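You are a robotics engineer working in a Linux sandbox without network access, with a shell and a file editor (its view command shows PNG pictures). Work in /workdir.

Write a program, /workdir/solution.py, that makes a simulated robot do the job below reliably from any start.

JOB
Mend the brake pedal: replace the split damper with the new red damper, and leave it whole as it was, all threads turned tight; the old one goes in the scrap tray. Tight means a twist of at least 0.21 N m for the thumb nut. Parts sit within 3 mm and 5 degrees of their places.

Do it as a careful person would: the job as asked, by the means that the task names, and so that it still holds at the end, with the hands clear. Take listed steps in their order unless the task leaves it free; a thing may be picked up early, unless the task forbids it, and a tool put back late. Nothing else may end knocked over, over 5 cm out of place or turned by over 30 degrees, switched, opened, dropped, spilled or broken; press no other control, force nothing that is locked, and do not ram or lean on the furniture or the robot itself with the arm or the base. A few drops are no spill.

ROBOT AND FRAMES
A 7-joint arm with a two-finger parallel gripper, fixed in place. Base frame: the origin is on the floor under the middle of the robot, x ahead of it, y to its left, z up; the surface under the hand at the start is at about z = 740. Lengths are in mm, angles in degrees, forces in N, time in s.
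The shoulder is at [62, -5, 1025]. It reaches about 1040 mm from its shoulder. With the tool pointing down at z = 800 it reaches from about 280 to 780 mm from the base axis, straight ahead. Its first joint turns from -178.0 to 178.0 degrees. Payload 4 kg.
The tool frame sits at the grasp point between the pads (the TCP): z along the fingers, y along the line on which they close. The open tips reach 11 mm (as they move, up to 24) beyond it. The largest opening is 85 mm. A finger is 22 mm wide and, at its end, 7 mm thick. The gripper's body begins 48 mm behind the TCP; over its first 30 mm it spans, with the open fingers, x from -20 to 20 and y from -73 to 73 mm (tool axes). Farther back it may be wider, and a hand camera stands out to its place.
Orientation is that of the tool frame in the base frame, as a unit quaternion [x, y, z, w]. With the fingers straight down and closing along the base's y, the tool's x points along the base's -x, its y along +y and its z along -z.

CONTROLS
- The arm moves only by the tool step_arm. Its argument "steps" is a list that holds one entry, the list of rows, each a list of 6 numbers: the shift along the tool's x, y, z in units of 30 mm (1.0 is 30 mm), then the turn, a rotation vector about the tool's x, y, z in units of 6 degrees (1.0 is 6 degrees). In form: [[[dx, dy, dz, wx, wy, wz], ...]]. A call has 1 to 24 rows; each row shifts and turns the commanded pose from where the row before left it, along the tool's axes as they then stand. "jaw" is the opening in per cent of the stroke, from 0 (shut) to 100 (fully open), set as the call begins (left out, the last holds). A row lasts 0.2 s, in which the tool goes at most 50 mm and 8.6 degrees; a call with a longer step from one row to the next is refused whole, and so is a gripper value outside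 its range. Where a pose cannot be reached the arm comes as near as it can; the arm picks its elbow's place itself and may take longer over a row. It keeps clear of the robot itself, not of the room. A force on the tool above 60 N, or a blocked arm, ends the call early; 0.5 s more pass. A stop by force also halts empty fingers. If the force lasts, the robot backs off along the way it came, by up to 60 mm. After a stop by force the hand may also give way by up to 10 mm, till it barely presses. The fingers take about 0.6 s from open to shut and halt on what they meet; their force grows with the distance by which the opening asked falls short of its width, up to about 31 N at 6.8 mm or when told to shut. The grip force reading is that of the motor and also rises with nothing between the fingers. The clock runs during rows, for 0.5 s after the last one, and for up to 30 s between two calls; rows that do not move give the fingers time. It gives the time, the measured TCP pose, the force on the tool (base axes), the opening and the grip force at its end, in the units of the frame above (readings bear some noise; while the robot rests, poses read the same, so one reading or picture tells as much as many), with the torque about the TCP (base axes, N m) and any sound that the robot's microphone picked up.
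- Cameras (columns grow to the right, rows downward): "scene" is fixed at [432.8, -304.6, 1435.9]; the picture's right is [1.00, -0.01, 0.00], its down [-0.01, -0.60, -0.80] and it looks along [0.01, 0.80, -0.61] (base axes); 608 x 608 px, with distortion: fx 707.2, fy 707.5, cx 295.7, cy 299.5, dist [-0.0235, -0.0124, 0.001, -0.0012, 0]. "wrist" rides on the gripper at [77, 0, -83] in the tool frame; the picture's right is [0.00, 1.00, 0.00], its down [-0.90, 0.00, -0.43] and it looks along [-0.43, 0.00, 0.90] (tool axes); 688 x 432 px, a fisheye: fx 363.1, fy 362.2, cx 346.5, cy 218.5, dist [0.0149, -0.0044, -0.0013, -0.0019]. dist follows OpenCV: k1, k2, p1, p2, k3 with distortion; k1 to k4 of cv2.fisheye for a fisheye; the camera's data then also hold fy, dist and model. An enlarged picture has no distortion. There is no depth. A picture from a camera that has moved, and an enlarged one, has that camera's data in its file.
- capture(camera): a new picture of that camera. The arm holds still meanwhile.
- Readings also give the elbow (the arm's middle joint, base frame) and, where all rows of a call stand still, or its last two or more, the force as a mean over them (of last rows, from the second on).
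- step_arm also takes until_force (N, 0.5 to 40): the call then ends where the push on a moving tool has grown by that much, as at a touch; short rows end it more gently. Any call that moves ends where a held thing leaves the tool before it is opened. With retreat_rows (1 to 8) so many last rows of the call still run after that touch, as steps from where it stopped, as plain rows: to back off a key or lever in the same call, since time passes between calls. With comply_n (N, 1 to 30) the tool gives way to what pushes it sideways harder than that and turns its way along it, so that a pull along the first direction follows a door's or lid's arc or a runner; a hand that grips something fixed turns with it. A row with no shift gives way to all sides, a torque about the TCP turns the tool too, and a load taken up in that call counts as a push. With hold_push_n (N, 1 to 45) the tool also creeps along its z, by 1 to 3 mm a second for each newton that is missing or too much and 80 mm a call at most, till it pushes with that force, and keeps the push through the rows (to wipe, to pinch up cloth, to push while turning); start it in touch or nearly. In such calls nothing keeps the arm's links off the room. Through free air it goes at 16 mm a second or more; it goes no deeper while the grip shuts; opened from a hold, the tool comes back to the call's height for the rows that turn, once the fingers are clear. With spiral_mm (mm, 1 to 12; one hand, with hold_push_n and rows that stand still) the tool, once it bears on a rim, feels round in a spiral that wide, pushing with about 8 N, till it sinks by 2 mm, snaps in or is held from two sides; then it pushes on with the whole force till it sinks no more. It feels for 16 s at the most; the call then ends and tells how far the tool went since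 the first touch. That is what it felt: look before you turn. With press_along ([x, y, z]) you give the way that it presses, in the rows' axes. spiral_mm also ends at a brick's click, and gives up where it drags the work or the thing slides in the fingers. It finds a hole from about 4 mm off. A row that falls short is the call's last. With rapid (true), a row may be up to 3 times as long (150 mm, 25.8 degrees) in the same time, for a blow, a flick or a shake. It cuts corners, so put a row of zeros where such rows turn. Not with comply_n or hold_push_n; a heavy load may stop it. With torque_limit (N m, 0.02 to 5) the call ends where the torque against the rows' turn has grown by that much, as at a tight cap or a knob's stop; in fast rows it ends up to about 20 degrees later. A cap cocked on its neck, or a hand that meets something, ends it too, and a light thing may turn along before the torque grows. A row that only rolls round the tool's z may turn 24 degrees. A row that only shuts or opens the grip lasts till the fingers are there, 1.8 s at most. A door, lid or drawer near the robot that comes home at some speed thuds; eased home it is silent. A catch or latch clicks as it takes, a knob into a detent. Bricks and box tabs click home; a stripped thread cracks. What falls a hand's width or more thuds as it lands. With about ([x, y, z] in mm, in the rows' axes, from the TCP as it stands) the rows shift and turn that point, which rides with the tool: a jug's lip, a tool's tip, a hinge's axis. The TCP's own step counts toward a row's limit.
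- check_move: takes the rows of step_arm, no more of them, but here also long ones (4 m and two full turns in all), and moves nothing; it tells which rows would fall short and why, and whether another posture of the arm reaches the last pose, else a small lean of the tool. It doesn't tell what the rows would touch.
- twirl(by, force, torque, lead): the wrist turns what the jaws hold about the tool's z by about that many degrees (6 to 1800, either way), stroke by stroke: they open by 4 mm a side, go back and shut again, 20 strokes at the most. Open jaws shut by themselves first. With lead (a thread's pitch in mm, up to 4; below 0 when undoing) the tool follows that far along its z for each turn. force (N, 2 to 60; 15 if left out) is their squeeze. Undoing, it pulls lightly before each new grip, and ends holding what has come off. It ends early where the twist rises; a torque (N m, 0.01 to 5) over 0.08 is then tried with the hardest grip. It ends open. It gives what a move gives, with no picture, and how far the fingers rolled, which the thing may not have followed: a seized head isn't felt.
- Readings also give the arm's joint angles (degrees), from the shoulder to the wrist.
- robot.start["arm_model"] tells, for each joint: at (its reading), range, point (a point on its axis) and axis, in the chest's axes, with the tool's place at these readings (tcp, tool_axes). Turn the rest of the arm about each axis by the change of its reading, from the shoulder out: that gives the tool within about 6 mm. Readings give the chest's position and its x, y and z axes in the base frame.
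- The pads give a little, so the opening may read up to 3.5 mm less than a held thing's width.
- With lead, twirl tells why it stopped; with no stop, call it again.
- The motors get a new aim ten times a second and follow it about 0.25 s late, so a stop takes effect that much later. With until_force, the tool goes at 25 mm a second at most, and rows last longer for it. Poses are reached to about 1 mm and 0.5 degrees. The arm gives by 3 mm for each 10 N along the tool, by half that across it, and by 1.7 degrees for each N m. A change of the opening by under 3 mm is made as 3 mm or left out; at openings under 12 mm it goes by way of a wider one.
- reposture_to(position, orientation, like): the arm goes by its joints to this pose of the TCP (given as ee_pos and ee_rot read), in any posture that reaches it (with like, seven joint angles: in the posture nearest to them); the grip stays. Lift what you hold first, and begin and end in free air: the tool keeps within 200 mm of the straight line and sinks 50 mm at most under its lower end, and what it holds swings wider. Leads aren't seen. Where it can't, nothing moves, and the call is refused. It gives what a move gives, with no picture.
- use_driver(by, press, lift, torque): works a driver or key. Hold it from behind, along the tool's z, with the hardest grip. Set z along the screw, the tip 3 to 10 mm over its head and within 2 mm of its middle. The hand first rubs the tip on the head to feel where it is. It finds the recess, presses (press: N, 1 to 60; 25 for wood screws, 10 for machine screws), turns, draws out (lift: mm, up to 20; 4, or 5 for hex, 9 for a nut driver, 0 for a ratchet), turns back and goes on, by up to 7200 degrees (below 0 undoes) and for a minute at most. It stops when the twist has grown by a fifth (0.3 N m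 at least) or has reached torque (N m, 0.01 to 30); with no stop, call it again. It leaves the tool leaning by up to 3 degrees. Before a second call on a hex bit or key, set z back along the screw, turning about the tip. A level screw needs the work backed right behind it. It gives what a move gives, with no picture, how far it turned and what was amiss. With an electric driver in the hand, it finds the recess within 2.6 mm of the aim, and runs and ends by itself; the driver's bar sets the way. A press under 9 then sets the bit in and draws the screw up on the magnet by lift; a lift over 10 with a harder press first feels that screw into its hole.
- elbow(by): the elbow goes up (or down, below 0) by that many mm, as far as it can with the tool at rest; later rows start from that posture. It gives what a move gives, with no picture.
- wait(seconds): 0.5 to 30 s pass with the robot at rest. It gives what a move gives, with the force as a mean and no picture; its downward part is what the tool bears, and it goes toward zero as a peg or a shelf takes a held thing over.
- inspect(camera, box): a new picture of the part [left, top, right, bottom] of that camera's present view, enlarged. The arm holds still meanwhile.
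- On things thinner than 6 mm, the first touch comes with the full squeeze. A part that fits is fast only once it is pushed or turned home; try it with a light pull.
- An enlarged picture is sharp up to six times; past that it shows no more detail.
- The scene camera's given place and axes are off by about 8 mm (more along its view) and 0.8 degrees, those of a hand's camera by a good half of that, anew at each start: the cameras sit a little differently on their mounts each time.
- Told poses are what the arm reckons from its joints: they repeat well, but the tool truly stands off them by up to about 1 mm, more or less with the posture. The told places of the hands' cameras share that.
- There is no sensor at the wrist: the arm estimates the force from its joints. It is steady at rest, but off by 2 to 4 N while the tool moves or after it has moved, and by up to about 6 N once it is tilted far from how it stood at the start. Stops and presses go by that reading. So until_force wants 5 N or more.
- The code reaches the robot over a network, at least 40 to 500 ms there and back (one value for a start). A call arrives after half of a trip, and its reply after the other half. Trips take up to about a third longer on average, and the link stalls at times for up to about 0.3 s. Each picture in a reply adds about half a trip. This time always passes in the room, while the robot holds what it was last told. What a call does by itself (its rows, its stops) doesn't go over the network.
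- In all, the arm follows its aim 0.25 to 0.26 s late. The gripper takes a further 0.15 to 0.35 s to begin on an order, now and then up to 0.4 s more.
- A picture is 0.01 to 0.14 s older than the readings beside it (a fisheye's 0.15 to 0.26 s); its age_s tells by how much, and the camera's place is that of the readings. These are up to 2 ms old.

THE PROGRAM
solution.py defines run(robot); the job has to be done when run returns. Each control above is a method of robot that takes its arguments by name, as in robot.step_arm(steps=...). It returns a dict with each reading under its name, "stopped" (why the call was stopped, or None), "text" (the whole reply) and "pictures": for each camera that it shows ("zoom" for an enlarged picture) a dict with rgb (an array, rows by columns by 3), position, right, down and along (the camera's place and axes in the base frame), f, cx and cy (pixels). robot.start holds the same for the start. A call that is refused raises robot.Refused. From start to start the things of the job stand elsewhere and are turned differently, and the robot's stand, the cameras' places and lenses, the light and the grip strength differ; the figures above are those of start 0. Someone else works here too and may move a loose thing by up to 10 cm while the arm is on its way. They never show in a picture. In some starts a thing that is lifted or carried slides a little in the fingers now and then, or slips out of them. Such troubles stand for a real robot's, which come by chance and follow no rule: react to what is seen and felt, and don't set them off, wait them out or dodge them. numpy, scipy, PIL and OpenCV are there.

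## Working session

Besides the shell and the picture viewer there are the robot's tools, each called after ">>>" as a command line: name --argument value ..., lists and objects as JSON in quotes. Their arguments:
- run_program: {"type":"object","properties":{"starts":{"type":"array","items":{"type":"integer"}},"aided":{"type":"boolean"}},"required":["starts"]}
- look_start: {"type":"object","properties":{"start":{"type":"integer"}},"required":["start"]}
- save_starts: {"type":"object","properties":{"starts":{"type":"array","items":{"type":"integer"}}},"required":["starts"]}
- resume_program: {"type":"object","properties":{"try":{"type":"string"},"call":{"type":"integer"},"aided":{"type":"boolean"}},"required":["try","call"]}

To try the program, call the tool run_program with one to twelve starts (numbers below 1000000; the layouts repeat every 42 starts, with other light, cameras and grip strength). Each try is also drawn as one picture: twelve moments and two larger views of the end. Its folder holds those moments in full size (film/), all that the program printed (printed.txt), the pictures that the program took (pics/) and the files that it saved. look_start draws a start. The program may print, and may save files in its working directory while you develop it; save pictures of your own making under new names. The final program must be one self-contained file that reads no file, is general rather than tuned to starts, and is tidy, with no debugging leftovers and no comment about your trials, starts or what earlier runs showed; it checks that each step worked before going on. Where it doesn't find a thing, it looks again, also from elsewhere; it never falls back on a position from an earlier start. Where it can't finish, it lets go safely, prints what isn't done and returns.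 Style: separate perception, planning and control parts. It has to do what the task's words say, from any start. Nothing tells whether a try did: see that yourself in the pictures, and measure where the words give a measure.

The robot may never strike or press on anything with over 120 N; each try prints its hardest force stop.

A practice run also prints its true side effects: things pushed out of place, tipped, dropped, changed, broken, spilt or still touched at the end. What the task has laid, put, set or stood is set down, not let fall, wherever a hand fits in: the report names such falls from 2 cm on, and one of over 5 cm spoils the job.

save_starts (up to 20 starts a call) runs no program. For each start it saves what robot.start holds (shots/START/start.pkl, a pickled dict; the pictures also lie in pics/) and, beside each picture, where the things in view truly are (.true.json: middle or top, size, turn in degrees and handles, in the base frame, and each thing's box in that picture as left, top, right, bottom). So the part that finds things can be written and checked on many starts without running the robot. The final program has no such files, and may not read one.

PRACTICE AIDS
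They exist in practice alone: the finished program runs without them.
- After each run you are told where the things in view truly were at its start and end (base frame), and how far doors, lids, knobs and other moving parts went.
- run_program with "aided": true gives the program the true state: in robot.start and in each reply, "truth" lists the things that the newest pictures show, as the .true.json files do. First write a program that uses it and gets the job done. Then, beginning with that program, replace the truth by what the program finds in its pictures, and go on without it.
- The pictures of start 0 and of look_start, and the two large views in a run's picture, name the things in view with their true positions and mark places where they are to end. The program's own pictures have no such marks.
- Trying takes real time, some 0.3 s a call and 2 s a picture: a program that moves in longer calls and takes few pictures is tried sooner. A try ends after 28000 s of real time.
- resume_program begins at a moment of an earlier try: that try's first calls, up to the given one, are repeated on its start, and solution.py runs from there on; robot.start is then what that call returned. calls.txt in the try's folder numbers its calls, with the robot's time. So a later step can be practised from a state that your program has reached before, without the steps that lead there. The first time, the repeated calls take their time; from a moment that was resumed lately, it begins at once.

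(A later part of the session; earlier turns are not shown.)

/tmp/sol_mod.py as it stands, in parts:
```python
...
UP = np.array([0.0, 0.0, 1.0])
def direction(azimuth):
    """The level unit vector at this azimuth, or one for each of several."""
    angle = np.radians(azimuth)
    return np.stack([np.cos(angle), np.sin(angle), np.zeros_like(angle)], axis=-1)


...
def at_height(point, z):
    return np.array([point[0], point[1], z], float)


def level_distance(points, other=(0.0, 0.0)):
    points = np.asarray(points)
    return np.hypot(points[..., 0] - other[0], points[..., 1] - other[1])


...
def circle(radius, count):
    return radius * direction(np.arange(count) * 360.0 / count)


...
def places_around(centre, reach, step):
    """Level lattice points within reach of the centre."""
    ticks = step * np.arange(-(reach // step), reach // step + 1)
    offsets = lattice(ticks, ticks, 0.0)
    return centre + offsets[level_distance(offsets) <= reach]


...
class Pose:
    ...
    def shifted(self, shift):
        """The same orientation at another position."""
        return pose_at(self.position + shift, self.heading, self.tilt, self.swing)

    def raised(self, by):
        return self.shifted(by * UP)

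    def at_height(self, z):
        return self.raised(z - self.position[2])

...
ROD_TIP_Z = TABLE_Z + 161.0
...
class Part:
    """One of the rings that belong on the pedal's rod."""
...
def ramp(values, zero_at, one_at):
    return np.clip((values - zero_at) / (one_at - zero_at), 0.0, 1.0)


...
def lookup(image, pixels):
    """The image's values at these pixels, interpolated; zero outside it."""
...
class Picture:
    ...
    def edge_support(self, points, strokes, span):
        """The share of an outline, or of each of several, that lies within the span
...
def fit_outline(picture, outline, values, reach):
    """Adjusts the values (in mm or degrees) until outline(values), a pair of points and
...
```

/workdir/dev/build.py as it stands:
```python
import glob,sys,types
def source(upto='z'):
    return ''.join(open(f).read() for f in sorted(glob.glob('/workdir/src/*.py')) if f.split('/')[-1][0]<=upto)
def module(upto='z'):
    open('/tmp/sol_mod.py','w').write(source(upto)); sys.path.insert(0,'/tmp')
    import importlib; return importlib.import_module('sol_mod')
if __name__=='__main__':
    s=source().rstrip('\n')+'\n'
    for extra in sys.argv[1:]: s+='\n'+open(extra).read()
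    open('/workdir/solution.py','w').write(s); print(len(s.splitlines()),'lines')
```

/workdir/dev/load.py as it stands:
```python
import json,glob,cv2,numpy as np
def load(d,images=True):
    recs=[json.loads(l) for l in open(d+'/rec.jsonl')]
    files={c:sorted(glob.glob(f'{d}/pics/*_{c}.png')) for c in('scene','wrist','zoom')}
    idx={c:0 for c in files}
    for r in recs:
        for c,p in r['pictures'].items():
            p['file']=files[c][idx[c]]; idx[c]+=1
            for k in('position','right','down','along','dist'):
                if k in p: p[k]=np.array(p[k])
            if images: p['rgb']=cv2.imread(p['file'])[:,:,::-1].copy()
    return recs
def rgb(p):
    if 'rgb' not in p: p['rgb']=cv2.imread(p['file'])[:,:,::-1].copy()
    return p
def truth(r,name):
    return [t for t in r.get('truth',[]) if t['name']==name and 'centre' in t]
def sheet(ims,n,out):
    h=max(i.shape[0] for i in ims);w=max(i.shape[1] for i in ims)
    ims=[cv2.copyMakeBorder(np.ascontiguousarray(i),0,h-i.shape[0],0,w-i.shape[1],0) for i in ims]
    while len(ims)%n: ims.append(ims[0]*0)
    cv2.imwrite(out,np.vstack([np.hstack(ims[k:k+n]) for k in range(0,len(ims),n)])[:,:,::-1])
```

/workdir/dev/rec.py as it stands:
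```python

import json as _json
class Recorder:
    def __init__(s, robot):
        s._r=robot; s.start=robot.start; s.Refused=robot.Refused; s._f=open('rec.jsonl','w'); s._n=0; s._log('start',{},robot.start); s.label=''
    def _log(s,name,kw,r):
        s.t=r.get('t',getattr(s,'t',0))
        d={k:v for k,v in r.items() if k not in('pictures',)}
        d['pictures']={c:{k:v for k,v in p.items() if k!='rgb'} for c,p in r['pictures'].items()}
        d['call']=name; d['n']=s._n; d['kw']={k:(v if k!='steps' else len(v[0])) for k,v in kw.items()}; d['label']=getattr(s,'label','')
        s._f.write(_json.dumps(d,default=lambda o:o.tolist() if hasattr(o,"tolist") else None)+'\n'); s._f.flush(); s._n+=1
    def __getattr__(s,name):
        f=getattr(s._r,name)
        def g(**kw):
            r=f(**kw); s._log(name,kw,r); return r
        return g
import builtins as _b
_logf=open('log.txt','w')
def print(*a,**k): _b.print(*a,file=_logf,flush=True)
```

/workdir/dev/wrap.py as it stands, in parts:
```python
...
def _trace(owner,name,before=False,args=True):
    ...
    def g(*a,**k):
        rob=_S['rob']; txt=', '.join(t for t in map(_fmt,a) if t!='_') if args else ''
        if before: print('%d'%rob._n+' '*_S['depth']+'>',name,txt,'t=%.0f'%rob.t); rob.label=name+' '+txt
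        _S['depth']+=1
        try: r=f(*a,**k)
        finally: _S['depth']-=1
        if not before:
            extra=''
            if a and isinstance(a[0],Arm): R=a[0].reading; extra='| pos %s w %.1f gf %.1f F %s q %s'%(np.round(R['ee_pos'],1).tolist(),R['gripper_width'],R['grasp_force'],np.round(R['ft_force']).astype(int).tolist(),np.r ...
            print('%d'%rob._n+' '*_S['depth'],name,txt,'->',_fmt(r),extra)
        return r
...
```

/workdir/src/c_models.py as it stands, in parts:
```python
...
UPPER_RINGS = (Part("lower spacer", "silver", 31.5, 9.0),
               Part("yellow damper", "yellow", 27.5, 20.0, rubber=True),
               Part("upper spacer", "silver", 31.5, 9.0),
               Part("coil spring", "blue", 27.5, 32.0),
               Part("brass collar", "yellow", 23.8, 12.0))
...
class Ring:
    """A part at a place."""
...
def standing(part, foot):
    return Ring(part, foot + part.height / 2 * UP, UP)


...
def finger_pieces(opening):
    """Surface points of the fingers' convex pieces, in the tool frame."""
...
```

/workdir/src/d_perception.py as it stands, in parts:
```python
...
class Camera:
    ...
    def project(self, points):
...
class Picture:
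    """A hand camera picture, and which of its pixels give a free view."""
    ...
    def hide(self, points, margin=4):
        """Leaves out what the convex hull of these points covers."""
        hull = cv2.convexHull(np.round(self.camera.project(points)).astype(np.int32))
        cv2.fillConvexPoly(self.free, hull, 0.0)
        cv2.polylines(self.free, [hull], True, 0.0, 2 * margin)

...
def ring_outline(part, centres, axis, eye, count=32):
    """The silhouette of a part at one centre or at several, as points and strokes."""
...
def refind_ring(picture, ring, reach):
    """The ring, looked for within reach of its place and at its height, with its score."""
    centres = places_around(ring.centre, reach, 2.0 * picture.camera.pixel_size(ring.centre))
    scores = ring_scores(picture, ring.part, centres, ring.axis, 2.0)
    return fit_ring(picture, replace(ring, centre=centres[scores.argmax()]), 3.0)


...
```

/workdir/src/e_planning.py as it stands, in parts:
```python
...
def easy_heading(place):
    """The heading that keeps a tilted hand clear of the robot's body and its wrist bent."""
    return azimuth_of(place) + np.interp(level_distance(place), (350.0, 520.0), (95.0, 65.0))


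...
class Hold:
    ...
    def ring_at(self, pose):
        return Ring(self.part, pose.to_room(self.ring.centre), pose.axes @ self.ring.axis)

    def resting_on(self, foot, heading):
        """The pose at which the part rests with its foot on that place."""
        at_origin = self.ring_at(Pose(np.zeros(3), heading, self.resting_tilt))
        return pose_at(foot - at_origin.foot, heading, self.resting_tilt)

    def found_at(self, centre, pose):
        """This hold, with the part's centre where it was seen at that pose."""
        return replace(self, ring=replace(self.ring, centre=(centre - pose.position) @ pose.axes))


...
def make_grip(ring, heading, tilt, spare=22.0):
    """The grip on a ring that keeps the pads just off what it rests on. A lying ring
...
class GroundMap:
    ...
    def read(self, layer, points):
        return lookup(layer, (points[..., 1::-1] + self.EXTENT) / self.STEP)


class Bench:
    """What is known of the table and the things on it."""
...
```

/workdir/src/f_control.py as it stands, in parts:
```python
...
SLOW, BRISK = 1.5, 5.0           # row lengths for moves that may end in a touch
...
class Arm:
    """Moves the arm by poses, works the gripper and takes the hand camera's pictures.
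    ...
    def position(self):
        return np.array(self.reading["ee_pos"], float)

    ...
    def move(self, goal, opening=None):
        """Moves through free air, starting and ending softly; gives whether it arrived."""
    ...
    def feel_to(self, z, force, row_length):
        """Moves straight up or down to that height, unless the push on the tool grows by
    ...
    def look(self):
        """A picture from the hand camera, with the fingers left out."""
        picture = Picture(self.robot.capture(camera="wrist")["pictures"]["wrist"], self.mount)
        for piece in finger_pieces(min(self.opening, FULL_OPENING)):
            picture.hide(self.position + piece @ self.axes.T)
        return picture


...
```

```bash
cd /workdir; grep -v -E "travel|find_tray" runs/016_start9/log.txt | cut -c1-190 | head -120
```

```text
1> survey  t=0
3  reposture P[410.5, 195.9, 1129.6] sw0 t30 -> None | pos [410.1, 195.4, 1130.0] w 85.1 gf 0.1 F [-1, -2, -1] q [27, -9, -4, 107, 3, 52, -6]
5  find_pedal  -> (Pl[391.8, 503.1] 317.6, 0.81) 
7  find_pedal  -> (Pl[388.7, 499.7] 317.3, 0.93) 
9  find_pedal  -> (Pl[382.2, 499.5] 317.1, 0.85) 
9 > calibrate  t=19
   DETOUR (P[298.4, 481.3, 1101.0] sw0 t0, P[381.3, 416.8, 1081.0] sw90 t0, P[381.3, 416.8, 971.0] sw90 t0)
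   DETOUR (P[379.5, 487.9, 1061.0] sw90 t0, P[391.3, 494.7, 1157.9] sw65 t40, P[391.3, 494.7, 1047.9] sw65 t40)
28   find_rod_tip  -> [396.98, 493.78, 901.0] 
28   find_rod_tip  -> [390.44, 496.42, 901.0] 
28   find_rod_tip  -> [389.35, 496.96, 901.0] 
28   find_rod_tip  -> [386.5, 489.92, 901.0] 
28   find_rod_tip  -> [387.0, 489.36, 901.0] 
28   find_rod_tip  -> [386.6, 492.42, 901.0] 
28   find_rod_tip  -> [387.53, 490.8, 901.0] 
28   calibrate_mount  -> ([4.06, 1.48, 1.19, 0.46, -0.22, -0.38], [392.24, 491.14, 901.0], [0.29, 0.22, 0.79, 0.47, 0.16, 0.8, 1.14]) 
28  find_pedal  -> (Pl[391.8, 494.7] 317.0, 0.84) 
28  find_pedal  -> (Pl[390.7, 491.4] 317.0, 0.94) 
28  find_pedal  -> (Pl[388.6, 491.9] 316.9, 0.85) 
28 > locate_tray  t=53
30  find red damper, [433.9, 202.25, 1187.77], 550.00 -> (red damper[258.3, 409.4, 757.8] LYING 74, 0.58) 
30  find red damper, [239.94, 413.8, 1190.37], 550.00 -> (red damper[426.5, 227.3, 750.0], 0.68) 
30  find red damper, [-42.32, 475.44, 1189.5], 550.00 -> (red damper[335.3, 385.2, 757.8] LYING 99, 0.60) 
30 > locate red damper t=57
32   find red damper, [426.52, 227.3, 750.0], 12.00 -> (red damper[427.7, 228.4, 750.0], 0.79) 
32> put_aside thumb nut t=61
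32 > take_off thumb nut t=61
32  > sight_rod  t=61
34    find_rod_tip  -> [392.14, 491.06, 901.0] 
36   feel_to 913.17, 7.00, 5.00 -> False | pos [392.4, 491.5, 912.7] w 52.4 gf 0.0 F [0, 0, 0] q [36, 52, -46, 63, 36, 78, 39]
37   twirl -1080.00, 0.60 -> (850.00, ) | pos [392.2, 491.9, 916.3] w 47.9 gf 0.1 F [0, 1, 0] q [34, 54, -54, 64, 42, 80, 165]
38   twirl -1080.00, 0.60 -> (710.00, ) | pos [392.3, 491.3, 919.8] w 47.9 gf 0.1 F [-1, 0, 0] q [34, 53, -50, 63, 37, 78, 158]
39   twirl -1080.00, 0.60 -> (720.00, it has come off its thread and is still held) | pos [392.5, 491.2, 927.7] w 31.5 gf 29.4 F [-1, 0, -1] q [35, 52, -49, 62, 36, 80, 159]
41   grip  -> True | pos [392.5, 491.1, 927.5] w 31.5 gf 30.0 F [-1, 0, -1] q [35, 52, -49, 62, 36, 80, 159]
42   feel_to 950.00, 9.00, 5.00 -> False | pos [392.4, 491.7, 950.1] w 31.5 gf 29.8 F [-1, -1, -1] q [36, 51, -49, 60, 36, 83, 159]
43 > park  t=291
43   parking_pose  -> ([472.14, 391.06, 740.0], P[472.1, 391.1, 765.2] sw65 t0) 
46   is_bare [472.14, 391.06, 740.0] -> True 
46  > set_down P[472.1, 391.1, 765.2] sw65 t0 t=298
49     feel_to 761.17, 6.00, 1.50 -> True | pos [472.5, 390.7, 766.8] w 31.5 gf 30.2 F [-1, -1, -1] q [48, 52, 9, 79, -9, 49, 68]
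49    lower_to 765.17 -> 1.63 | pos [472.5, 390.7, 766.8] w 31.5 gf 30.2 F [-1, -1, -1] q [48, 52, 9, 79, -9, 49, 68]
52   > locate thumb nut t=312
54     find thumb nut, [472.14, 391.06, 747.0], 12.00 -> (thumb nut[471.5, 390.0, 747.0], 0.64) 
54> put_aside brass collar t=315
54 > take_off brass collar t=315
54  > sight_rod  t=315
56    find_rod_tip  -> [393.92, 490.78, 901.0] 
58   feel_to 902.93, 7.00, 5.00 -> False | pos [397.7, 483.0, 903.1] w 45.6 gf 0.0 F [-1, 2, 0] q [27, 43, -14, 87, -40, 50, 106]
60   grip  -> True | pos [397.4, 482.8, 902.9] w 23.9 gf 29.4 F [-1, 1, 0] q [27, 43, -14, 87, -40, 50, 106]
61   feel_to 950.00, 9.00, 5.00 -> False | pos [397.7, 482.8, 950.0] w 23.9 gf 29.9 F [-1, 0, -1] q [28, 39, -12, 84, -39, 56, 101]
61 > park  t=327
61   parking_pose  -> ([393.92, 330.78, 740.0], P[396.3, 322.3, 766.9] sw66 t40) 
63   is_bare [393.92, 330.78, 740.0] -> True 
63  > set_down P[396.3, 322.3, 766.9] sw66 t40 t=330
66     feel_to 762.93, 6.00, 1.50 -> True | pos [396.5, 322.6, 767.5] w 23.9 gf 29.7 F [-1, 1, -1] q [5, 51, -19, 113, -58, 30, 143]
66    lower_to 766.93 -> 0.57 | pos [396.5, 322.6, 767.5] w 23.9 gf 29.7 F [-1, 1, -1] q [5, 51, -19, 113, -58, 30, 143]
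69   > locate brass collar t=343
71     find brass collar, [393.92, 330.78, 746.0], 12.00 -> (brass collar[393.2, 331.4, 746.0], 0.74) 
71> put_aside coil spring t=344
71 > take_off coil spring t=344
71  > sight_rod  t=344
73    find_rod_tip  -> [393.28, 491.37, 901.0] 
75   feel_to 873.33, 7.00, 5.00 -> False | pos [398.0, 482.8, 872.6] w 50.2 gf 0.1 F [-1, 1, -1] q [26, 46, -16, 88, -40, 47, 108]
77   grip  -> True | pos [397.9, 482.7, 873.0] w 28.1 gf 29.6 F [-1, 1, -1] q [26, 46, -16, 88, -40, 47, 108]
78   feel_to 950.00, 9.00, 5.00 -> False | pos [397.6, 482.6, 951.2] w 28.1 gf 29.6 F [-1, 1, 0] q [28, 39, -13, 84, -38, 56, 100]
78 > park  t=359
78   parking_pose  -> ([213.28, 491.37, 740.0], P[219.7, 484.1, 769.3] sw65 t40) 
80   is_bare [213.28, 491.37, 740.0] -> True 
80  > set_down P[219.7, 484.1, 769.3] sw65 t40 t=361
83     feel_to 765.33, 6.00, 1.50 -> True | pos [219.3, 484.2, 769.2] w 28.1 gf 29.6 F [-1, 1, 0] q [31, 54, -27, 107, -47, 26, 128]
83    lower_to 769.33 -> -0.13 | pos [219.3, 484.2, 769.2] w 28.1 gf 29.6 F [-1, 1, 0] q [31, 54, -27, 107, -47, 26, 128]
86   > locate coil spring t=374
88     find coil spring, [213.28, 491.37, 756.0], 12.00 -> (coil spring[212.0, 491.2, 756.0], 0.71) 
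88> put_aside upper spacer t=376
88 > take_off upper spacer t=376
88  > sight_rod  t=376
90    find_rod_tip  -> [393.04, 491.26, 901.0] 
92   feel_to 861.07, 7.00, 5.00 -> False | pos [396.3, 484.6, 860.1] w 52.8 gf 0.0 F [0, 1, -1] q [27, 47, -16, 89, -41, 45, 109]
94   grip  -> True | pos [395.9, 484.6, 859.9] w 31.9 gf 29.9 F [0, 1, -1] q [27, 47, -16, 89, -41, 45, 109]
95   feel_to 950.00, 9.00, 5.00 -> False | pos [395.9, 484.8, 949.7] w 31.9 gf 29.7 F [-1, 1, -1] q [27, 39, -14, 84, -38, 55, 100]
95 > park  t=391
95   parking_pose  -> ([473.04, 311.26, 740.0], P[474.2, 303.4, 766.1] sw65 t40) 
97   is_bare [473.04, 311.26, 740.0] -> True 
97  > set_down P[474.2, 303.4, 766.1] sw65 t40 t=394
100     feel_to 762.07, 6.00, 1.50 -> False | pos [474.6, 303.6, 764.7] w 31.9 gf 29.6 F [-2, 0, 3] q [2, 53, -16, 104, -55, 33, 136]
100    lower_to 766.07 -> -1.37 | pos [474.6, 303.6, 764.7] w 31.9 gf 29.6 F [-2, 0, 3] q [2, 53, -16, 104, -55, 33, 136]
103   > locate upper spacer t=407
105     find upper spacer, [473.04, 311.26, 744.5], 12.00 -> (upper spacer[473.1, 310.7, 744.5], 0.75) 
105> put_aside yellow damper t=408
105 > take_off yellow damper t=408
105  > sight_rod  t=408
107    find_rod_tip  -> [393.21, 490.76, 901.0] 
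109   feel_to 842.77, 7.00, 5.00 -> False | pos [397.0, 482.3, 843.4] w 49.8 gf 0.0 F [0, 1, 0] q [26, 49, -16, 90, -41, 44, 111]
111   grip  -> True | pos [397.1, 482.4, 843.8] w 28.1 gf 8.7 F [0, 0, 0] q [26, 49, -16, 90, -41, 44, 111]
112   feel_to 950.00, 9.00, 5.00 -> False | pos [397.7, 482.1, 949.9] w 28.1 gf 8.8 F [0, 1, -3] q [27, 39, -13, 85, -38, 55, 101]
112 > park  t=426
112   parking_pose  -> ([173.21, 430.76, 740.0], P[181.0, 424.9, 767.8] sw75 t40) 
114   is_bare [173.21, 430.76, 740.0] -> True 
114  > set_down P[181.0, 424.9, 767.8] sw75 t40 t=428
117     feel_to 763.77, 6.00, 1.50 -> True | pos [180.8, 425.0, 768.7] w 28.1 gf 8.6 F [-1, 1, 1] q [29, 53, -26, 112, -42, 29, 134]
117    lower_to 767.77 -> 0.93 | pos [180.8, 425.0, 768.7] w 28.1 gf 8.6 F [-1, 1, 1] q [29, 53, -26, 112, -42, 29, 134]
120   > locate yellow damper t=441
122     find yellow damper, [173.21, 430.76, 750.0], 12.00 -> (yellow damper[172.5, 430.1, 750.0], 0.81) 
122> put_aside lower spacer t=442
122 > take_off lower spacer t=442
122  > sight_rod  t=442
124    find_rod_tip  -> [392.68, 491.63, 901.0] 
126   feel_to 832.07, 7.00, 5.00 -> False | pos [396.4, 484.9, 830.7] w 53.2 gf 0.1 F [-1, 1, -1] q [25, 50, -18, 90, -41, 41, 112]
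128   grip  -> True | pos [396.3, 484.7, 830.6] w 31.9 gf 30.2 F [-1, 0, -1] q [25, 50, -18, 90, -41, 41, 112]
129   feel_to 950.00, 9.00, 5.00 -> False | pos [396.4, 484.6, 950.5] w 31.9 gf 29.1 F [0, 0, -1] q [27, 39, -15, 85, -37, 54, 100]
129 > park  t=460
129   parking_pose  -> ([152.68, 551.63, 740.0], P[158.7, 546.5, 766.1] sw65 t40) 
131   is_bare [152.68, 551.63, 740.0] -> True 
131  > set_down P[158.7, 546.5, 766.1] sw65 t40 t=463
134     feel_to 762.07, 6.00, 1.50 -> True | pos [159.2, 547.0, 764.9] w 31.9 gf 30.0 F [-1, 1, 0] q [42, 57, -27, 98, -39, 28, 118]
134    lower_to 766.07 -> -1.17 | pos [159.2, 547.0, 764.9] w 31.9 gf 30.0 F [-1, 1, 0] q [42, 57, -27, 98, -39, 28, 118]
137   > locate lower spacer t=476
139     find lower spacer, [152.68, 551.63, 744.5], 12.00 -> (lower spacer[153.1, 551.2, 744.5], 0.84) 
139> scrap_old_damper  t=478
139 > take_off split damper t=478
```

```bash
cd /workdir && grep -v -E "travel|find_tray" runs/016_start9/log.txt | cut -c1-170 | sed -n '121,190p'; grep -E "check_hold|refind" runs/016_start9/log.txt | tail -22 | cut -c1-150; ls runs/016_start9/pics | wc -l
```

```text
139  > sight_rod  t=478
141    find_rod_tip  -> [392.75, 491.57, 901.0] 
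144   feel_to 813.77, 7.00, 5.00 -> False | pos [396.7, 483.3, 814.0] w 49.8 gf 0.1 F [-1, 1, 0] q [24, 52, -19, 90, -41, 40, 113]
146   grip  -> True | pos [397.0, 483.3, 814.4] w 28.1 gf 9.0 F [-1, 1, 0] q [24, 52, -19, 90, -41, 40, 113]
148   feel_to 950.00, 9.00, 5.00 -> False | pos [397.3, 482.9, 950.4] w 28.1 gf 9.0 F [0, 1, -1] q [26, 39, -15, 84, -37, 55, 100]
148 > locate_tray  t=498
150 > set_down P[283.7, 352.2, 771.8] sw77 t40 t=501
153    feel_to 767.77, 6.00, 1.50 -> True | pos [284.1, 352.7, 772.6] w 28.1 gf 8.8 F [-1, 2, -1] q [13, 50, -23, 115, -45, 32, 140]
153   lower_to 771.77 -> 0.83 | pos [284.1, 352.7, 772.6] w 28.1 gf 8.8 F [-1, 2, -1] q [13, 50, -23, 115, -45, 32, 140]
156  > locate split damper t=515
158    find split damper, [277.54, 359.79, 754.0], 12.00 -> (split damper[276.3, 358.9, 754.0], 0.62) 
158> fit red damper t=516
158 > pick_up red damper t=516
158  > locate red damper t=516
160    find red damper, [427.66, 228.43, 750.0], 12.00 -> (red damper[427.6, 228.0, 750.0], 0.79) 
160   plan_grip  -> Grip(P[432.0, 219.3, 767.8] sw90 t40 o50) 
163   refind_ring red damper[427.6, 228.0, 750.0], 6.00 -> (red damper[428.2, 227.6, 750.0], 0.78) 
163   plan_grip  -> Grip(P[432.6, 219.0, 767.8] sw90 t40 o50) 
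165   feel_to 767.77, 7.00, 5.00 -> False | pos [433.1, 218.4, 768.5] w 49.0 gf 0.2 F [0, 1, -1] q [-4, 52, -13, 102, -36, 48, 142]
167   grip  -> True | pos [432.8, 218.4, 768.7] w 26.2 gf 3.6 F [-1, 0, -1] q [-3, 52, -12, 102, -37, 49, 142]
168 > thread  t=533
168  > sight_rod  t=533
170    find_rod_tip  -> [392.54, 491.28, 901.0] 
170    refind_ring red damper[411.1, 455.7, 932.6], 6.00 -> (red damper[410.2, 455.5, 932.6], 0.37) 
170   check_hold  -> True 
173   feel_to 918.77, 7.00, 1.50 -> False | pos [398.0, 482.5, 919.0] w 27.0 gf 3.3 F [0, 0, -3] q [26, 42, -16, 86, -38, 51, 103]
174    refind_ring red damper[392.8, 491.0, 901.2], 6.00 -> (red damper[393.0, 492.0, 901.2], 0.38) 
174   check_hold  -> True 
175    feel_to 828.77, 8.00, 5.00 -> False | pos [397.3, 482.4, 828.8] w 27.0 gf 3.5 F [-1, 2, -1] q [25, 50, -18, 90, -41, 42, 112]
176    feel_to 809.77, 6.00, 1.50 -> False | pos [397.6, 482.5, 813.2] w 27.0 gf 3.4 F [0, 1, 3] q [24, 52, -18, 90, -41, 40, 113]
176   lower_to 813.77 -> -0.57 | pos [397.6, 482.5, 813.2] w 27.0 gf 3.4 F [0, 1, 3] q [24, 52, -18, 90, -41, 40, 113]
181   find_rod_tip  -> [392.54, 491.45, 901.0] 
181   refind_ring red damper[392.5, 491.5, 796.0], 7.00 -> (red damper[392.4, 492.1, 796.0], 0.72) 
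181  misfit red damper, 0 -> 0.67 
181> fit lower spacer t=556
181 > pick_up lower spacer t=556
181  > locate lower spacer t=556
183    find lower spacer, [153.05, 551.16, 744.5], 12.00 -> (lower spacer[152.0, 551.2, 744.5], 0.84) 
183   plan_grip  -> Grip(P[158.0, 546.0, 766.1] sw65 t40 o54) 
186   refind_ring lower spacer[152.0, 551.2, 744.5], 6.00 -> (lower spacer[153.2, 551.0, 744.5], 0.73) 
186   plan_grip  -> Grip(P[159.3, 545.9, 766.1] sw65 t40 o54) 
188   feel_to 766.07, 7.00, 5.00 -> False | pos [159.2, 545.7, 766.3] w 53.6 gf 0.0 F [-1, 1, 0] q [42, 57, -27, 98, -38, 29, 117]
190   grip  -> True | pos [159.3, 545.5, 766.2] w 31.9 gf 29.3 F [-1, 1, 1] q [42, 57, -27, 98, -38, 29, 117]
191 > thread  t=573
191  > sight_rod  t=573
193    find_rod_tip  -> [392.41, 491.52, 901.0] 
193    refind_ring lower spacer[410.3, 455.0, 928.4], 6.00 -> (lower spacer[409.9, 455.4, 928.4], 0.33) 
193   check_hold  -> False 
Trying again: the lower spacer has shifted in the fingers.
193> park  t=576
193  parking_pose  -> ([152.41, 551.52, 740.0], P[158.4, 546.4, 766.1] sw65 t40) 
195  is_bare [152.41, 551.52, 740.0] -> True 
195 > set_down P[158.4, 546.4, 766.1] sw65 t40 t=579
198    feel_to 762.07, 6.00, 1.50 -> True | pos [159.1, 546.9, 766.4] w 31.9 gf 29.5 F [0, 0, 1] q [42, 57, -27, 98, -39, 28, 117]
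198   lower_to 766.07 -> 0.33 | pos [159.1, 546.9, 766.4] w 31.9 gf 29.5 F [0, 0, 1] q [42, 57, -27, 98, -39, 28, 117]
201  > locate lower spacer t=592
203    find lower spacer, [152.41, 551.52, 744.5], 12.00 -> (lower spacer[151.2, 551.4, 744.5], 0.84) 
203> fit lower spacer t=593
203 > pick_up lower spacer t=593
203  > locate lower spacer t=593
205    find lower spacer, [151.2, 551.44, 744.5], 12.00 -> (lower spacer[151.3, 551.1, 744.5], 0.83) 
205   plan_grip  -> Grip(P[157.3, 546.0, 766.1] sw65 t40 o54) 
208   refind_ring lower spacer[151.3, 551.1, 744.5], 6.00 -> (lower spacer[151.3, 551.5, 744.5], 0.68) 
208   plan_grip  -> Grip(P[157.4, 546.3, 766.1] sw65 t40 o54) 
210   feel_to 766.07, 7.00, 5.00 -> False | pos [157.4, 546.5, 766.7] w 53.6 gf 0.0 F [0, 1, -1] q [42, 57, -28, 98, -38, 28, 117]
212   grip  -> True | pos [157.4, 546.4, 766.8] w 31.9 gf 29.4 F [0, 1, -1] q [42, 57, -28, 98, -38, 28, 117]
213 > thread  t=608
213  > sight_rod  t=608
215    find_rod_tip  -> [392.74, 491.54, 901.0] 
215    refind_ring lower spacer[410.5, 454.9, 927.3], 6.00 -> (lower spacer[410.0, 454.9, 927.3], 0.32) 
181   refind_ring red damper[392.5, 491.5, 796.0], 7.00 -> (red damper[392.4, 492.1, 796.0], 0.72) 
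186   refind_ring lower spacer[152.0, 551.2, 744.5], 6.00 -> (lower spacer[153.2, 551.0, 744.5], 0.73) 
193    refind_ring lower spacer[410.3, 455.0, 928.4], 6.00 -> (lower spacer[409.9, 455.4, 928.4], 0.33) 
193   check_hold  -> False 
208   refind_ring lower spacer[151.3, 551.1, 744.5], 6.00 -> (lower spacer[151.3, 551.5, 744.5], 0.68) 
215    refind_ring lower spacer[410.5, 454.9, 927.3], 6.00 -> (lower spacer[410.0, 454.9, 927.3], 0.32) 
215   check_hold  -> False 
230   refind_ring lower spacer[152.0, 550.9, 744.5], 6.00 -> (lower spacer[152.2, 551.4, 744.5], 0.73) 
237    refind_ring lower spacer[411.7, 455.3, 928.4], 6.00 -> (lower spacer[411.4, 455.7, 928.4], 0.34) 
237   check_hold  -> False 
252   refind_ring lower spacer[151.8, 551.5, 744.5], 6.00 -> (lower spacer[151.8, 551.2, 744.5], 0.71) 
259    refind_ring lower spacer[410.4, 456.6, 928.9], 6.00 -> (lower spacer[410.2, 457.0, 928.9], 0.31) 
259   check_hold  -> False 
274   refind_ring lower spacer[151.5, 551.6, 744.5], 6.00 -> (lower spacer[151.8, 551.3, 744.5], 0.70) 
281    refind_ring lower spacer[410.5, 454.5, 929.2], 6.00 -> (lower spacer[410.4, 454.8, 929.2], 0.29) 
281   check_hold  -> False 
296   refind_ring lower spacer[152.4, 547.2, 744.5], 6.00 -> (lower spacer[152.6, 547.2, 744.5], 0.72) 
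303    refind_ring lower spacer[411.5, 451.3, 928.1], 6.00 -> (lower spacer[411.3, 452.6, 928.1], 0.29) 
303   check_hold  -> False 
318   refind_ring lower spacer[151.0, 552.7, 744.5], 6.00 -> (lower spacer[151.4, 552.8, 744.5], 0.70) 
325    refind_ring lower spacer[411.8, 455.1, 928.2], 6.00 -> (lower spacer[411.5, 456.1, 928.2], 0.29) 
325   check_hold  -> False 
150
```

```bash
cd /workdir && cat > dev/rp.py <<'E'
import sys,glob,time,re; sys.path.insert(0,'/workdir/dev')
from load import *; import build
S=build.module('z'); from scipy.spatial.transform import Rotation as Rot
np.set_printoptions(precision=2,suppress=True,linewidth=200)
class Run:
    def __init__(s,d):
        s.d=d=d if '/' in d else 'runs/'+d; s.R=load(d,False); last=s.R[0]
        for r in s.R:
            if 'ee_pos' in r: last=r
            r['pose']=(np.array(last['ee_pos']),Rot.from_quat(last['ee_rot']).as_matrix(),last['gripper_width'])
        s.log=open(d+'/log.txt').read().splitlines()
        m=[l for l in s.log if 'calibrate_mount' in l]
        s.mount=np.array(eval(m[-1].split('->')[1])[0]) if m else np.zeros(6)
    def pic(s,n,hand=True):
        "picture taken by the last capture before call number n (log numbering)"
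        r=[r for r in s.R[:n] if 'wrist' in r['pictures']][-1]
        P=S.Picture(rgb(r['pictures']['wrist']),s.mount); p,A,w=r['pose']; P.rec=r
        if hand:
            for q in S.finger_pieces(min(w,85)): P.hide(p+q@A.T)
        return P
    def lines(s,key): return [(int(re.match(r'\d+',l).group()),l) for l in s.log if key in l and l[0].isdigit()]
PARTS={p.name:p for p in (S.NUT,S.RED_DAMPER,S.SPLIT_DAMPER,*S.UPPER_RINGS)}
def rings(l):
    out=[]
    for m in re.finditer('('+'|'.join(PARTS)+r')(\[[^\]]*\])( LYING (-?\d+))?',l):
        out.append(S.Ring(PARTS[m[1]],np.array(eval(m[2])),S.direction(float(m[4])) if m[4] else S.UP))
    return out
def draw(P,ring,lab,size=130,sc=1.5,mask=True):
    im=P.camera.data['rgb'].copy()
    if mask: im[P.free<.5]=im[P.free<.5]*[.6,.6,1]+[0,0,0]
    im=cv2.resize(im,None,fx=sc,fy=sc,interpolation=cv2.INTER_CUBIC)
    pts,_=S.ring_outline(ring.part,ring.centre,ring.axis,P.camera.eye)
    for u,v in (P.camera.project(pts)+.5)*sc-.5: cv2.circle(im,(int(u*16),int(v*16)),10,(255,0,255),-1,cv2.LINE_AA,4)
    u,v=(P.camera.project(ring.centre)+.5)*sc-.5
    im=cv2.getRectSubPix(im,(int(size*sc),int(size*sc)),(float(u),float(v))); cv2.putText(im,lab,(2,12),0,.4,(255,255,0),1); return im
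E
cat > /tmp/v.py <<'E'
import sys; sys.path.insert(0,'dev')
from rp import *
r=Run('016_start9'); ims=[]
for n in (46,63,80,97,114,131,150):
    P=r.pic(n); im=P.camera.data['rgb'].copy(); im[P.free<.5]=im[P.free<.5]*[.6,.6,1]; ims.append(cv2.resize(im[240:370,280:410],None,fx=1.5,fy=1.5))
for n,l in r.lines('refind_ring')[:9]:
    ims.append(draw(r.pic(n),rings(l)[1],l[-6:]))
print(r.R[170].get('truth'))
sheet(ims,8,'view/a.png')
E
python /tmp/v.py
```

```text
[{'name': 'brake pedal', 'centre': [313.0, 565.0, 820.0], 'size': [336.0, 90.0, 161.0], 'yaw': -43.0, 'tilt': 0, 'foot_top_z': [740.0, 901.0]}, {'name': 'red damper', 'centre': [393.0, 492.0, 931.0], 'size': [28.0, 27.0, 20.0], 'yaw': -31.0, 'tilt': 0, 'foot_top_z': [921.0, 941.0]}, {'name': 'spacer', 'centre': [153.0, 552.0, 744.0], 'size': [32.0, 30.0, 9.0], 'yaw': -19.0, 'tilt': 0, 'foot_top_z': [740.0, 749.0]}, {'name': 'yellow damper', 'centre': [172.0, 431.0, 750.0], 'size': [28.0, 27.0, 20.0], 'yaw': -16.0, 'tilt': 0, 'foot_top_z': [740.0, 760.0]}, {'name': 'spacer', 'centre': [473.0, 311.0, 744.0], 'size': [32.0, 30.0, 9.0], 'yaw': -60.0, 'tilt': 0, 'foot_top_z': [740.0, 749.0]}, {'name': 'coil spring', 'centre': [212.0, 492.0, 756.0], 'size': [28.0, 27.0, 32.0], 'yaw': -28.0, 'tilt': 0, 'foot_top_z': [740.0, 772.0]}, {'name': 'brass collar', 'centre': [393.0, 332.0, 746.0], 'size': [24.0, 23.0, 12.0], 'yaw': -52.0, 'tilt': 0, 'foot_top_z': [740.0, 752.0]}, {'name': 'thumb nut', 'centre': [472.0, 390.0, 747.0], 'size': [32.0, 30.0, 14.0], 'yaw': -51.0, 'tilt': 0, 'foot_top_z': [740.0, 754.0]}, {'name': 'split damper', 'centre': [278.0, 360.0, 754.0], 'size': [28.0, 27.0, 20.0], 'yaw': -30.0, 'tilt': 0, 'foot_top_z': [744.0, 764.0]}, {'name': 'scrap tray', 'top': [279.0, 362.0, 744.0], 'size': [118.0, 98.0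], 'yaw': -120.0}, {'name': 'leaflet', 'centre': [530.0, 615.0, 873.0], 'size': [420.0, 193.0, 265.0], 'yaw': -38.0, 'tilt': 0, 'foot_top_z': [740.0, 1005.0]}, {'name': 'scrap tray', 'centre': [279.0, 362.0, 752.0], 'size': [130.0, 110.0, 25.0], 'yaw': -120.0, 'tilt': 0, 'foot_top_z': [740.0, 765.0]}]
```

View /workdir/view/a.png

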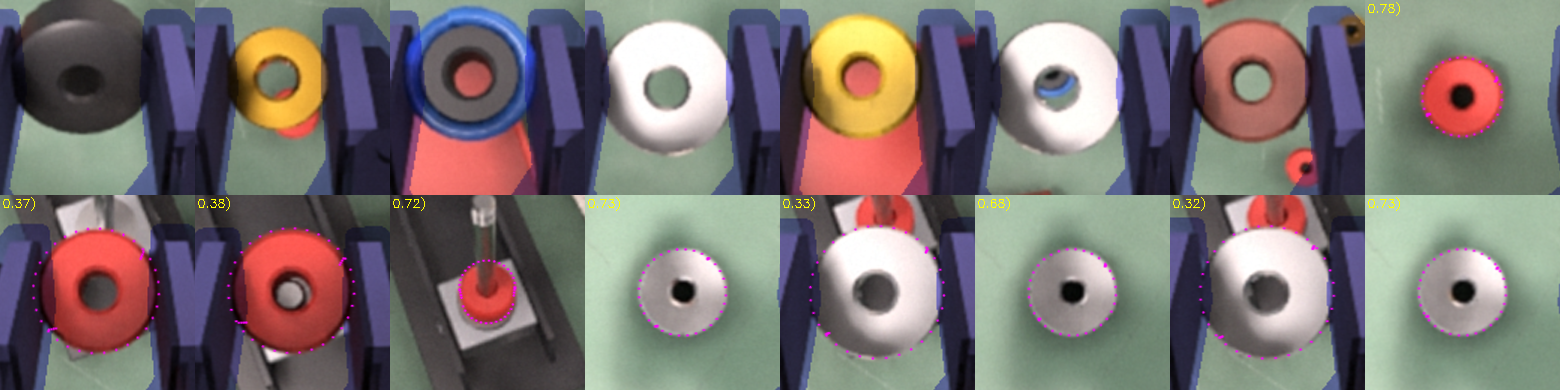

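```bash
cd /workdir && cat >> dev/rp.py <<'E'
def drawtip(P,tip,lab,size=36,sc=5):
    im=cv2.resize(P.camera.data['rgb'],None,fx=sc,fy=sc,interpolation=cv2.INTER_CUBIC)
    for u,v in (P.camera.project(tip+S.circle(S.ROD_TIP_RADIUS,16))+.5)*sc-.5: cv2.circle(im,(int(u*16),int(v*16)),14,(255,0,255),-1,cv2.LINE_AA,4)
    u,v=(P.camera.project(tip)+.5)*sc-.5
    im=cv2.getRectSubPix(im,(int(size*sc),int(size*sc)),(float(u),float(v))); cv2.putText(im,lab,(2,12),0,.4,(255,255,0),1); return im
E
cat > /tmp/v.py <<'E'
import sys; sys.path.insert(0,'dev')
from rp import *
r=Run('016_start9'); ims=[]
for n,l in r.lines('find_rod_tip')[7:23]:
    tip=np.array(eval(l.split('->')[1])); ims.append(drawtip(r.pic(n),tip,'%d %.1f %.1f'%(n,*tip[:2])))
sheet(ims,8,'view/a.png')
E
python /tmp/v.py
```

```text
(no output)
```

View /workdir/view/a.png

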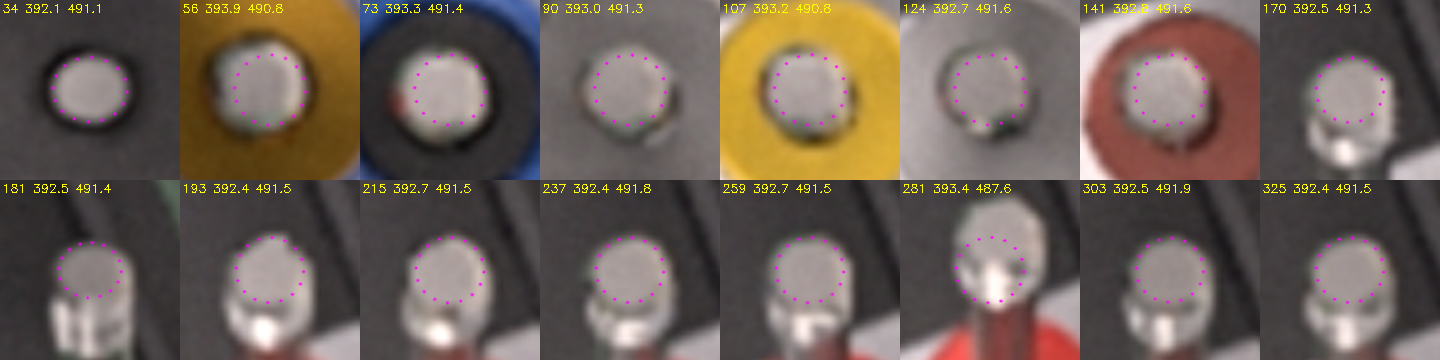

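```bash
cd /workdir && cat > /tmp/v.py <<'E'
import sys,pickle; sys.path.insert(0,'dev')
from rp import *
from sol_mod import *
def find_tip(picture, near, reach, end):
    tips = places_around(at_height(near, ROD_TIP_Z), reach, 0.5)
    face = np.concatenate([circle(1.2, 5), circle(2.4, 10)])
    light = lookup(picture.tones, picture.camera.project(tips[:, None] + face))[..., 2]
    evenness = ramp(light.std(axis=1), 0.25, 0.0) * ramp(light.mean(axis=1), -0.6, -0.3)
    def outline(tips): return ring_outline(end, tips - end.height / 2 * UP, UP, picture.camera.eye)
    scores = evenness * picture.edge_support(*outline(tips), 1.0)
    v = fit_outline(picture, lambda v: outline(at_height(v, ROD_TIP_Z)), tips[scores.argmax(), :2], 1.5)
    far=level_distance(tips,v)>3
    return at_height(v, ROD_TIP_Z), scores.max(), scores[far].max()
def dr(P,tip,end,lab,size=36,sc=4):
    im=cv2.resize(P.camera.data['rgb'],None,fx=sc,fy=sc,interpolation=cv2.INTER_CUBIC)
    for u,v in (P.camera.project(ring_outline(end,tip-end.height/2*UP,UP,P.camera.eye)[0])+.5)*sc-.5: cv2.circle(im,(int(u*16),int(v*16)),10,(255,0,255),-1,cv2.LINE_AA,4)
    u,v=(P.camera.project(tip)+.5)*sc-.5
    im=cv2.getRectSubPix(im,(int(size*sc),int(size*sc)),(float(u),float(v))); cv2.putText(im,lab,(2,12),0,.35,(255,255,0),1); return im
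r=Run('016_start9'); ims=[]; BARE=Part('e','silver',7.7,12.); INN=Part('e','silver',6.2,0.)
for n,l in r.lines('find_rod_tip')[7:23]:
    end=INN if n==34 else BARE; P=r.pic(n)
    tip,s,s2=find_tip(P,np.array([392.2,491.1,0]),15,end); print(n,tip[:2],'%.2f %.2f'%(s,s2)); ims.append(dr(P,tip,end,'%d %.1f %.1f'%(n,*tip[:2])))
for f in sorted(glob.glob('runs/008_start8/snap_*overrod*')):
    P=Picture(pickle.load(open(f,'rb'))['pictures']['wrist']); tip,s,s2=find_tip(P,np.array([523,18,0]),15,BARE); print(f[-15:-12],tip[:2],'%.2f %.2f'%(s,s2)); ims.append(dr(P,tip,BARE,'%.1f %.1f'%(*tip[:2],)))
sheet(ims,10,'view/a.png')
E
python /tmp/v.py
```

```text
34 [392.14 491.08] 0.66 0.05
56 [393.22 490.65] 0.62 0.51
73 [392.9  490.76] 0.79 0.22
90 [392.84 491.35] 0.62 0.40
107 [393.24 490.78] 0.64 0.49
124 [391.68 491.45] 0.59 0.45
141 [392.78 491.08] 0.65 0.64
170 [392.92 490.75] 0.76 0.50
181 [393.17 490.93] 0.69 0.37
193 [392.9  490.78] 0.72 0.24
215 [392.96 490.8 ] 0.74 0.23
237 [392.72 491.14] 0.76 0.27
259 [392.97 491.03] 0.77 0.28
281 [392.82 490.81] 0.73 0.21
303 [392.92 491.24] 0.74 0.28
325 [392.88 490.88] 0.74 0.23
009 [523.04  17.94] 0.74 0.54
014 [522.36  16.72] 0.75 0.34
019 [516.53  14.02] 0.43 0.42
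024 [522.52  17.39] 0.63 0.50
029 [526.55  23.51] 0.46 0.45
034 [522.27  17.43] 0.62 0.59
044 [522.8   17.82] 0.64 0.60
050 [522.42  17.53] 0.47 0.45
056 [522.76  17.21] 0.68 0.50
062 [522.9   17.75] 0.43 0.42
068 [522.76  17.45] 0.45 0.45
074 [521.99  17.63] 0.71 0.33
```

View /workdir/view/a.png

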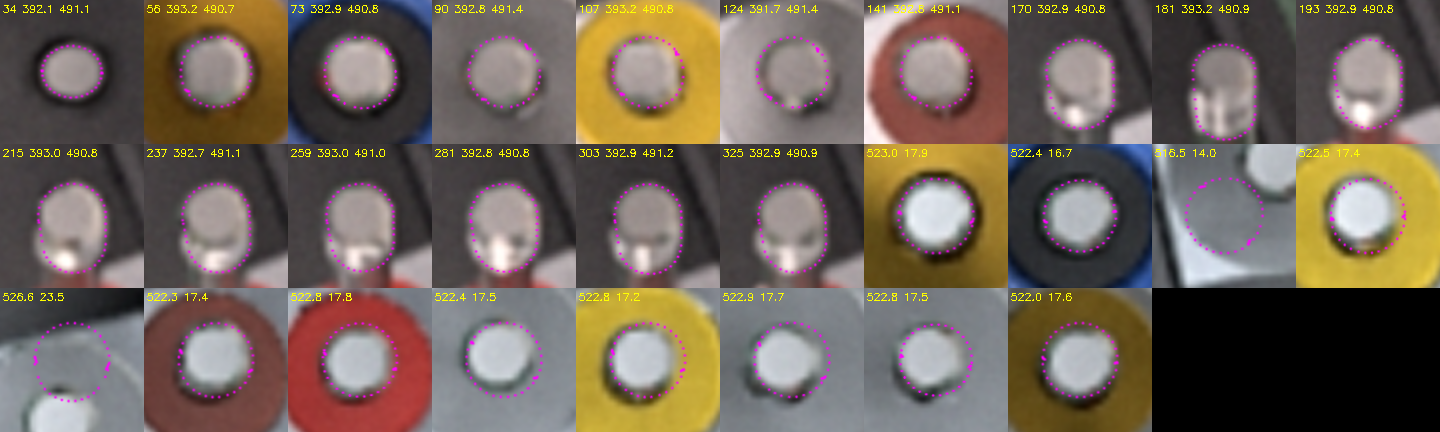

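```bash
cd /workdir && sed -n '188,196p' runs/016_start9/calls.txt; cat > dev/x_tol.py <<'E'
import pickle
def run(robot):
    rob=Recorder(robot); bench=Bench(); arm=Arm(rob,bench); arm.mount=np.array([4.06, 1.48, 1.19, 0.46, -0.22, -0.38])
    part=UPPER_RINGS[0]; tip=np.array([392.9,490.9,901.]); h=easy_heading(tip)
    hold=make_grip(standing(part,tip),h,40.).hold; arm.hold=hold
    arm.move(hold.resting_on(tip,h).at_height(950).shifted(-40*direction(h)))
    P=arm.look(); u,v=P.camera.project(tip); z=rob.inspect(camera='wrist',box=[int(u-30),int(v-30),int(u+30),int(v+30)])
    pickle.dump((P.camera.data,z['pictures']['zoom']),open('zoom1.pkl','wb'))
    seen,s=refind_ring(P,hold.ring_at(arm.measured_pose),6.); hold=arm.hold=hold.found_at(seen.centre,arm.measured_pose)
    for r in (1.2,2.0,2.8):
      for a in (0,90,180,270):
        pose=hold.resting_on(tip+r*direction(h+a),h)
        arm.move(pose.raised(10)); p0=arm.position-pose.position
        t=arm.feel_to(pose.position[2]-10,7.,SLOW); p1=arm.position-pose.position; F=arm.reading['ft_force']
        P=arm.look(); T={t['name']:(t['centre'],t['tilt']) for t in P and rob._last.get('truth',[]) if 'centre' in t}
        print(r,a,'touch',t,np.round(p0,1),np.round(p1,1),F,T.get('brake pedal'))
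        arm.feel_to(pose.position[2]+10,12.,BRISK)
E
sed -i 's/^        s.t=r.get/        s._last=r; s.t=r.get/' dev/rec.py; python dev/build.py dev/rec.py dev/x_tol.py
```

```text
188 569.6 s step_arm
189 570.5 s step_arm
190 572.9 s step_arm
191 576.0 s step_arm
192 576.1 s capture
193 578.7 s step_arm
194 578.9 s capture
195 580.8 s step_arm
196 583.1 s step_arm
1702 lines
```

>>> resume_program --try "016_start9" --call 191 --aided true

```text
start 9: the program ran to its end; ended at 652 s after 51 calls; force stops 0; side effects: bp spacer is still touched; picture: runs/017_start9/film.png
truly, at the start (base frame, mm): brake pedal middle [313.0, 565.0, 820.0], turned -43.0 degrees; red damper middle [428.0, 228.0, 750.0], turned -31.0 degrees; spacer middle [392.0, 491.0, 810.0], turned -43.0 degrees; yellow damper middle [392.0, 491.0, 825.0], turned -43.0 degrees; spacer middle [392.0, 491.0, 839.0], turned -43.0 degrees; coil spring middle [392.0, 491.0, 860.0], turned -43.0 degrees; brass collar middle [392.0, 491.0, 882.0], turned -43.0 degrees; thumb nut middle [392.0, 491.0, 895.0], turned -43.0 degrees; split damper middle [392.0, 491.0, 796.0], turned -43.0 degrees; scrap tray top [279.0, 362.0, 744.0], turned -120.0 degrees; scrap tray middle [279.0, 362.0, 752.0], turned -120.0 degrees; leaflet middle [530.0, 615.0, 873.0], turned -38.0 degrees
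truly, at the end (base frame, mm): brake pedal middle [313.0, 565.0, 820.0], turned -43.0 degrees; red damper middle [393.0, 492.0, 796.0], turned -29.0 degrees; spacer middle [395.0, 493.0, 915.0], turned -41.0 degrees; yellow damper middle [172.0, 431.0, 750.0], turned -16.0 degrees; spacer middle [473.0, 311.0, 744.0], turned -60.0 degrees; coil spring middle [212.0, 492.0, 756.0], turned -28.0 degrees; brass collar middle [393.0, 332.0, 746.0], turned -52.0 degrees; thumb nut middle [472.0, 390.0, 747.0], turned -51.0 degrees; split damper middle [278.0, 360.0, 754.0], turned -30.0 degrees; scrap tray top [279.0, 362.0, 744.0], turned -120.0 degrees; leaflet middle [530.0, 615.0, 873.0], turned -38.0 degrees; scrap tray middle [279.0, 362.0, 752.0], turned -120.0 degrees
```

```bash
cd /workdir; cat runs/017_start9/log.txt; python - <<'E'
import pickle,cv2,numpy as np
a,z=pickle.load(open('runs/017_start9/zoom1.pkl','rb'))
print({k:(v if k!='rgb' else v.shape) for k,v in z.items()}); print({k:v for k,v in a.items() if k!='rgb'})
cv2.imwrite('view/a.png',z['rgb'][:,:,::-1])
E
```

```text
1.2 0 touch False [-0.5 -0.  10.6] [-0.1 -0.1 -9.9] [0.3, -0.5, -0.5] ([313.0, 565.0, 820.0], 0)
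1.2 90 touch False [ 0.1  0.1 10.2] [ -0.    0.4 -10. ] [-1.4, 0.7, -0.7] ([313.0, 565.0, 820.0], 0)
1.2 180 touch False [-0.8 -0.2 10.3] [-0.1  0.7 -9.6] [-1.2, 2.1, -1.3] ([313.0, 565.0, 820.0], 0)
1.2 270 touch True [ 0.5 -0.  10.6] [-0.8  0.3 -2.2] [-0.6, 1.8, -2.1] ([313.0, 565.0, 820.0], 0)
2.0 0 touch True [-0.2  0.5 10.1] [ 0.5 -0.6 -2.2] [0.0, 0.7, -2.0] ([313.0, 565.0, 820.0], 0)
2.0 90 touch False [-0.4  0.3 10.2] [ 0.8  0.7 -9.1] [2.5, 2.3, 0.1] ([313.0, 565.0, 820.0], 0)
2.0 180 touch False [-0.   0.3 10.7] [-0.6  1.2 -9.4] [-1.1, 3.6, 0.6] ([313.0, 565.0, 820.0], 0)
2.0 270 touch True [ 0.1 -0.4 10.3] [-0.   0.8 -0.4] [-0.4, 0.3, -0.6] ([313.0, 565.0, 820.0], 0)
2.8 0 touch True [-0.2  0.6  9.7] [-0.4  0.6 -0.4] [0.3, -0.2, -0.7] ([313.0, 565.0, 820.0], 0)
2.8 90 touch False [-0.4  0.5 10.1] [ 1.3  1.1 -9. ] [3.1, 4.9, -0.2] ([313.0, 565.0, 820.0], 0)
2.8 180 touch True [-0.1  0.3 10. ] [ 0.   0.2 -0.2] [-1.4, 1.9, -0.1] ([313.0, 565.0, 820.0], 0)
2.8 270 touch True [ 0.1  0.4 10.1] [-0.  -0.3 -0.3] [-0.6, 1.1, -0.3] ([313.0, 565.0, 820.0], 0)
{'position': array([ 411.2,  452.4, 1063.2]), 'right': array([ 0.8972,  0.4416, -0.    ]), 'down': array([ 0.4273, -0.868 , -0.2532]), 'along': array([-0.1118,  0.2272, -0.9674]), 'f': 2566.5, 'cx': 411.5, 'cy': 390.3, 'age_s': 0.204, 'rgb': (688, 688, 3)}
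{'position': array([ 411.2,  452.4, 1063.2]), 'right': array([ 0.8972,  0.4416, -0.    ]), 'down': array([ 0.4273, -0.8679, -0.2532]), 'along': array([-0.1118,  0.2272, -0.9674]), 'f': 363.1, 'cx': 346.5, 'cy': 218.5, 'fy': 362.2, 'dist': array([ 0.0149, -0.0044, -0.0013, -0.0019]), 'model': 'fisheye', 'age_s': 0.207}
```

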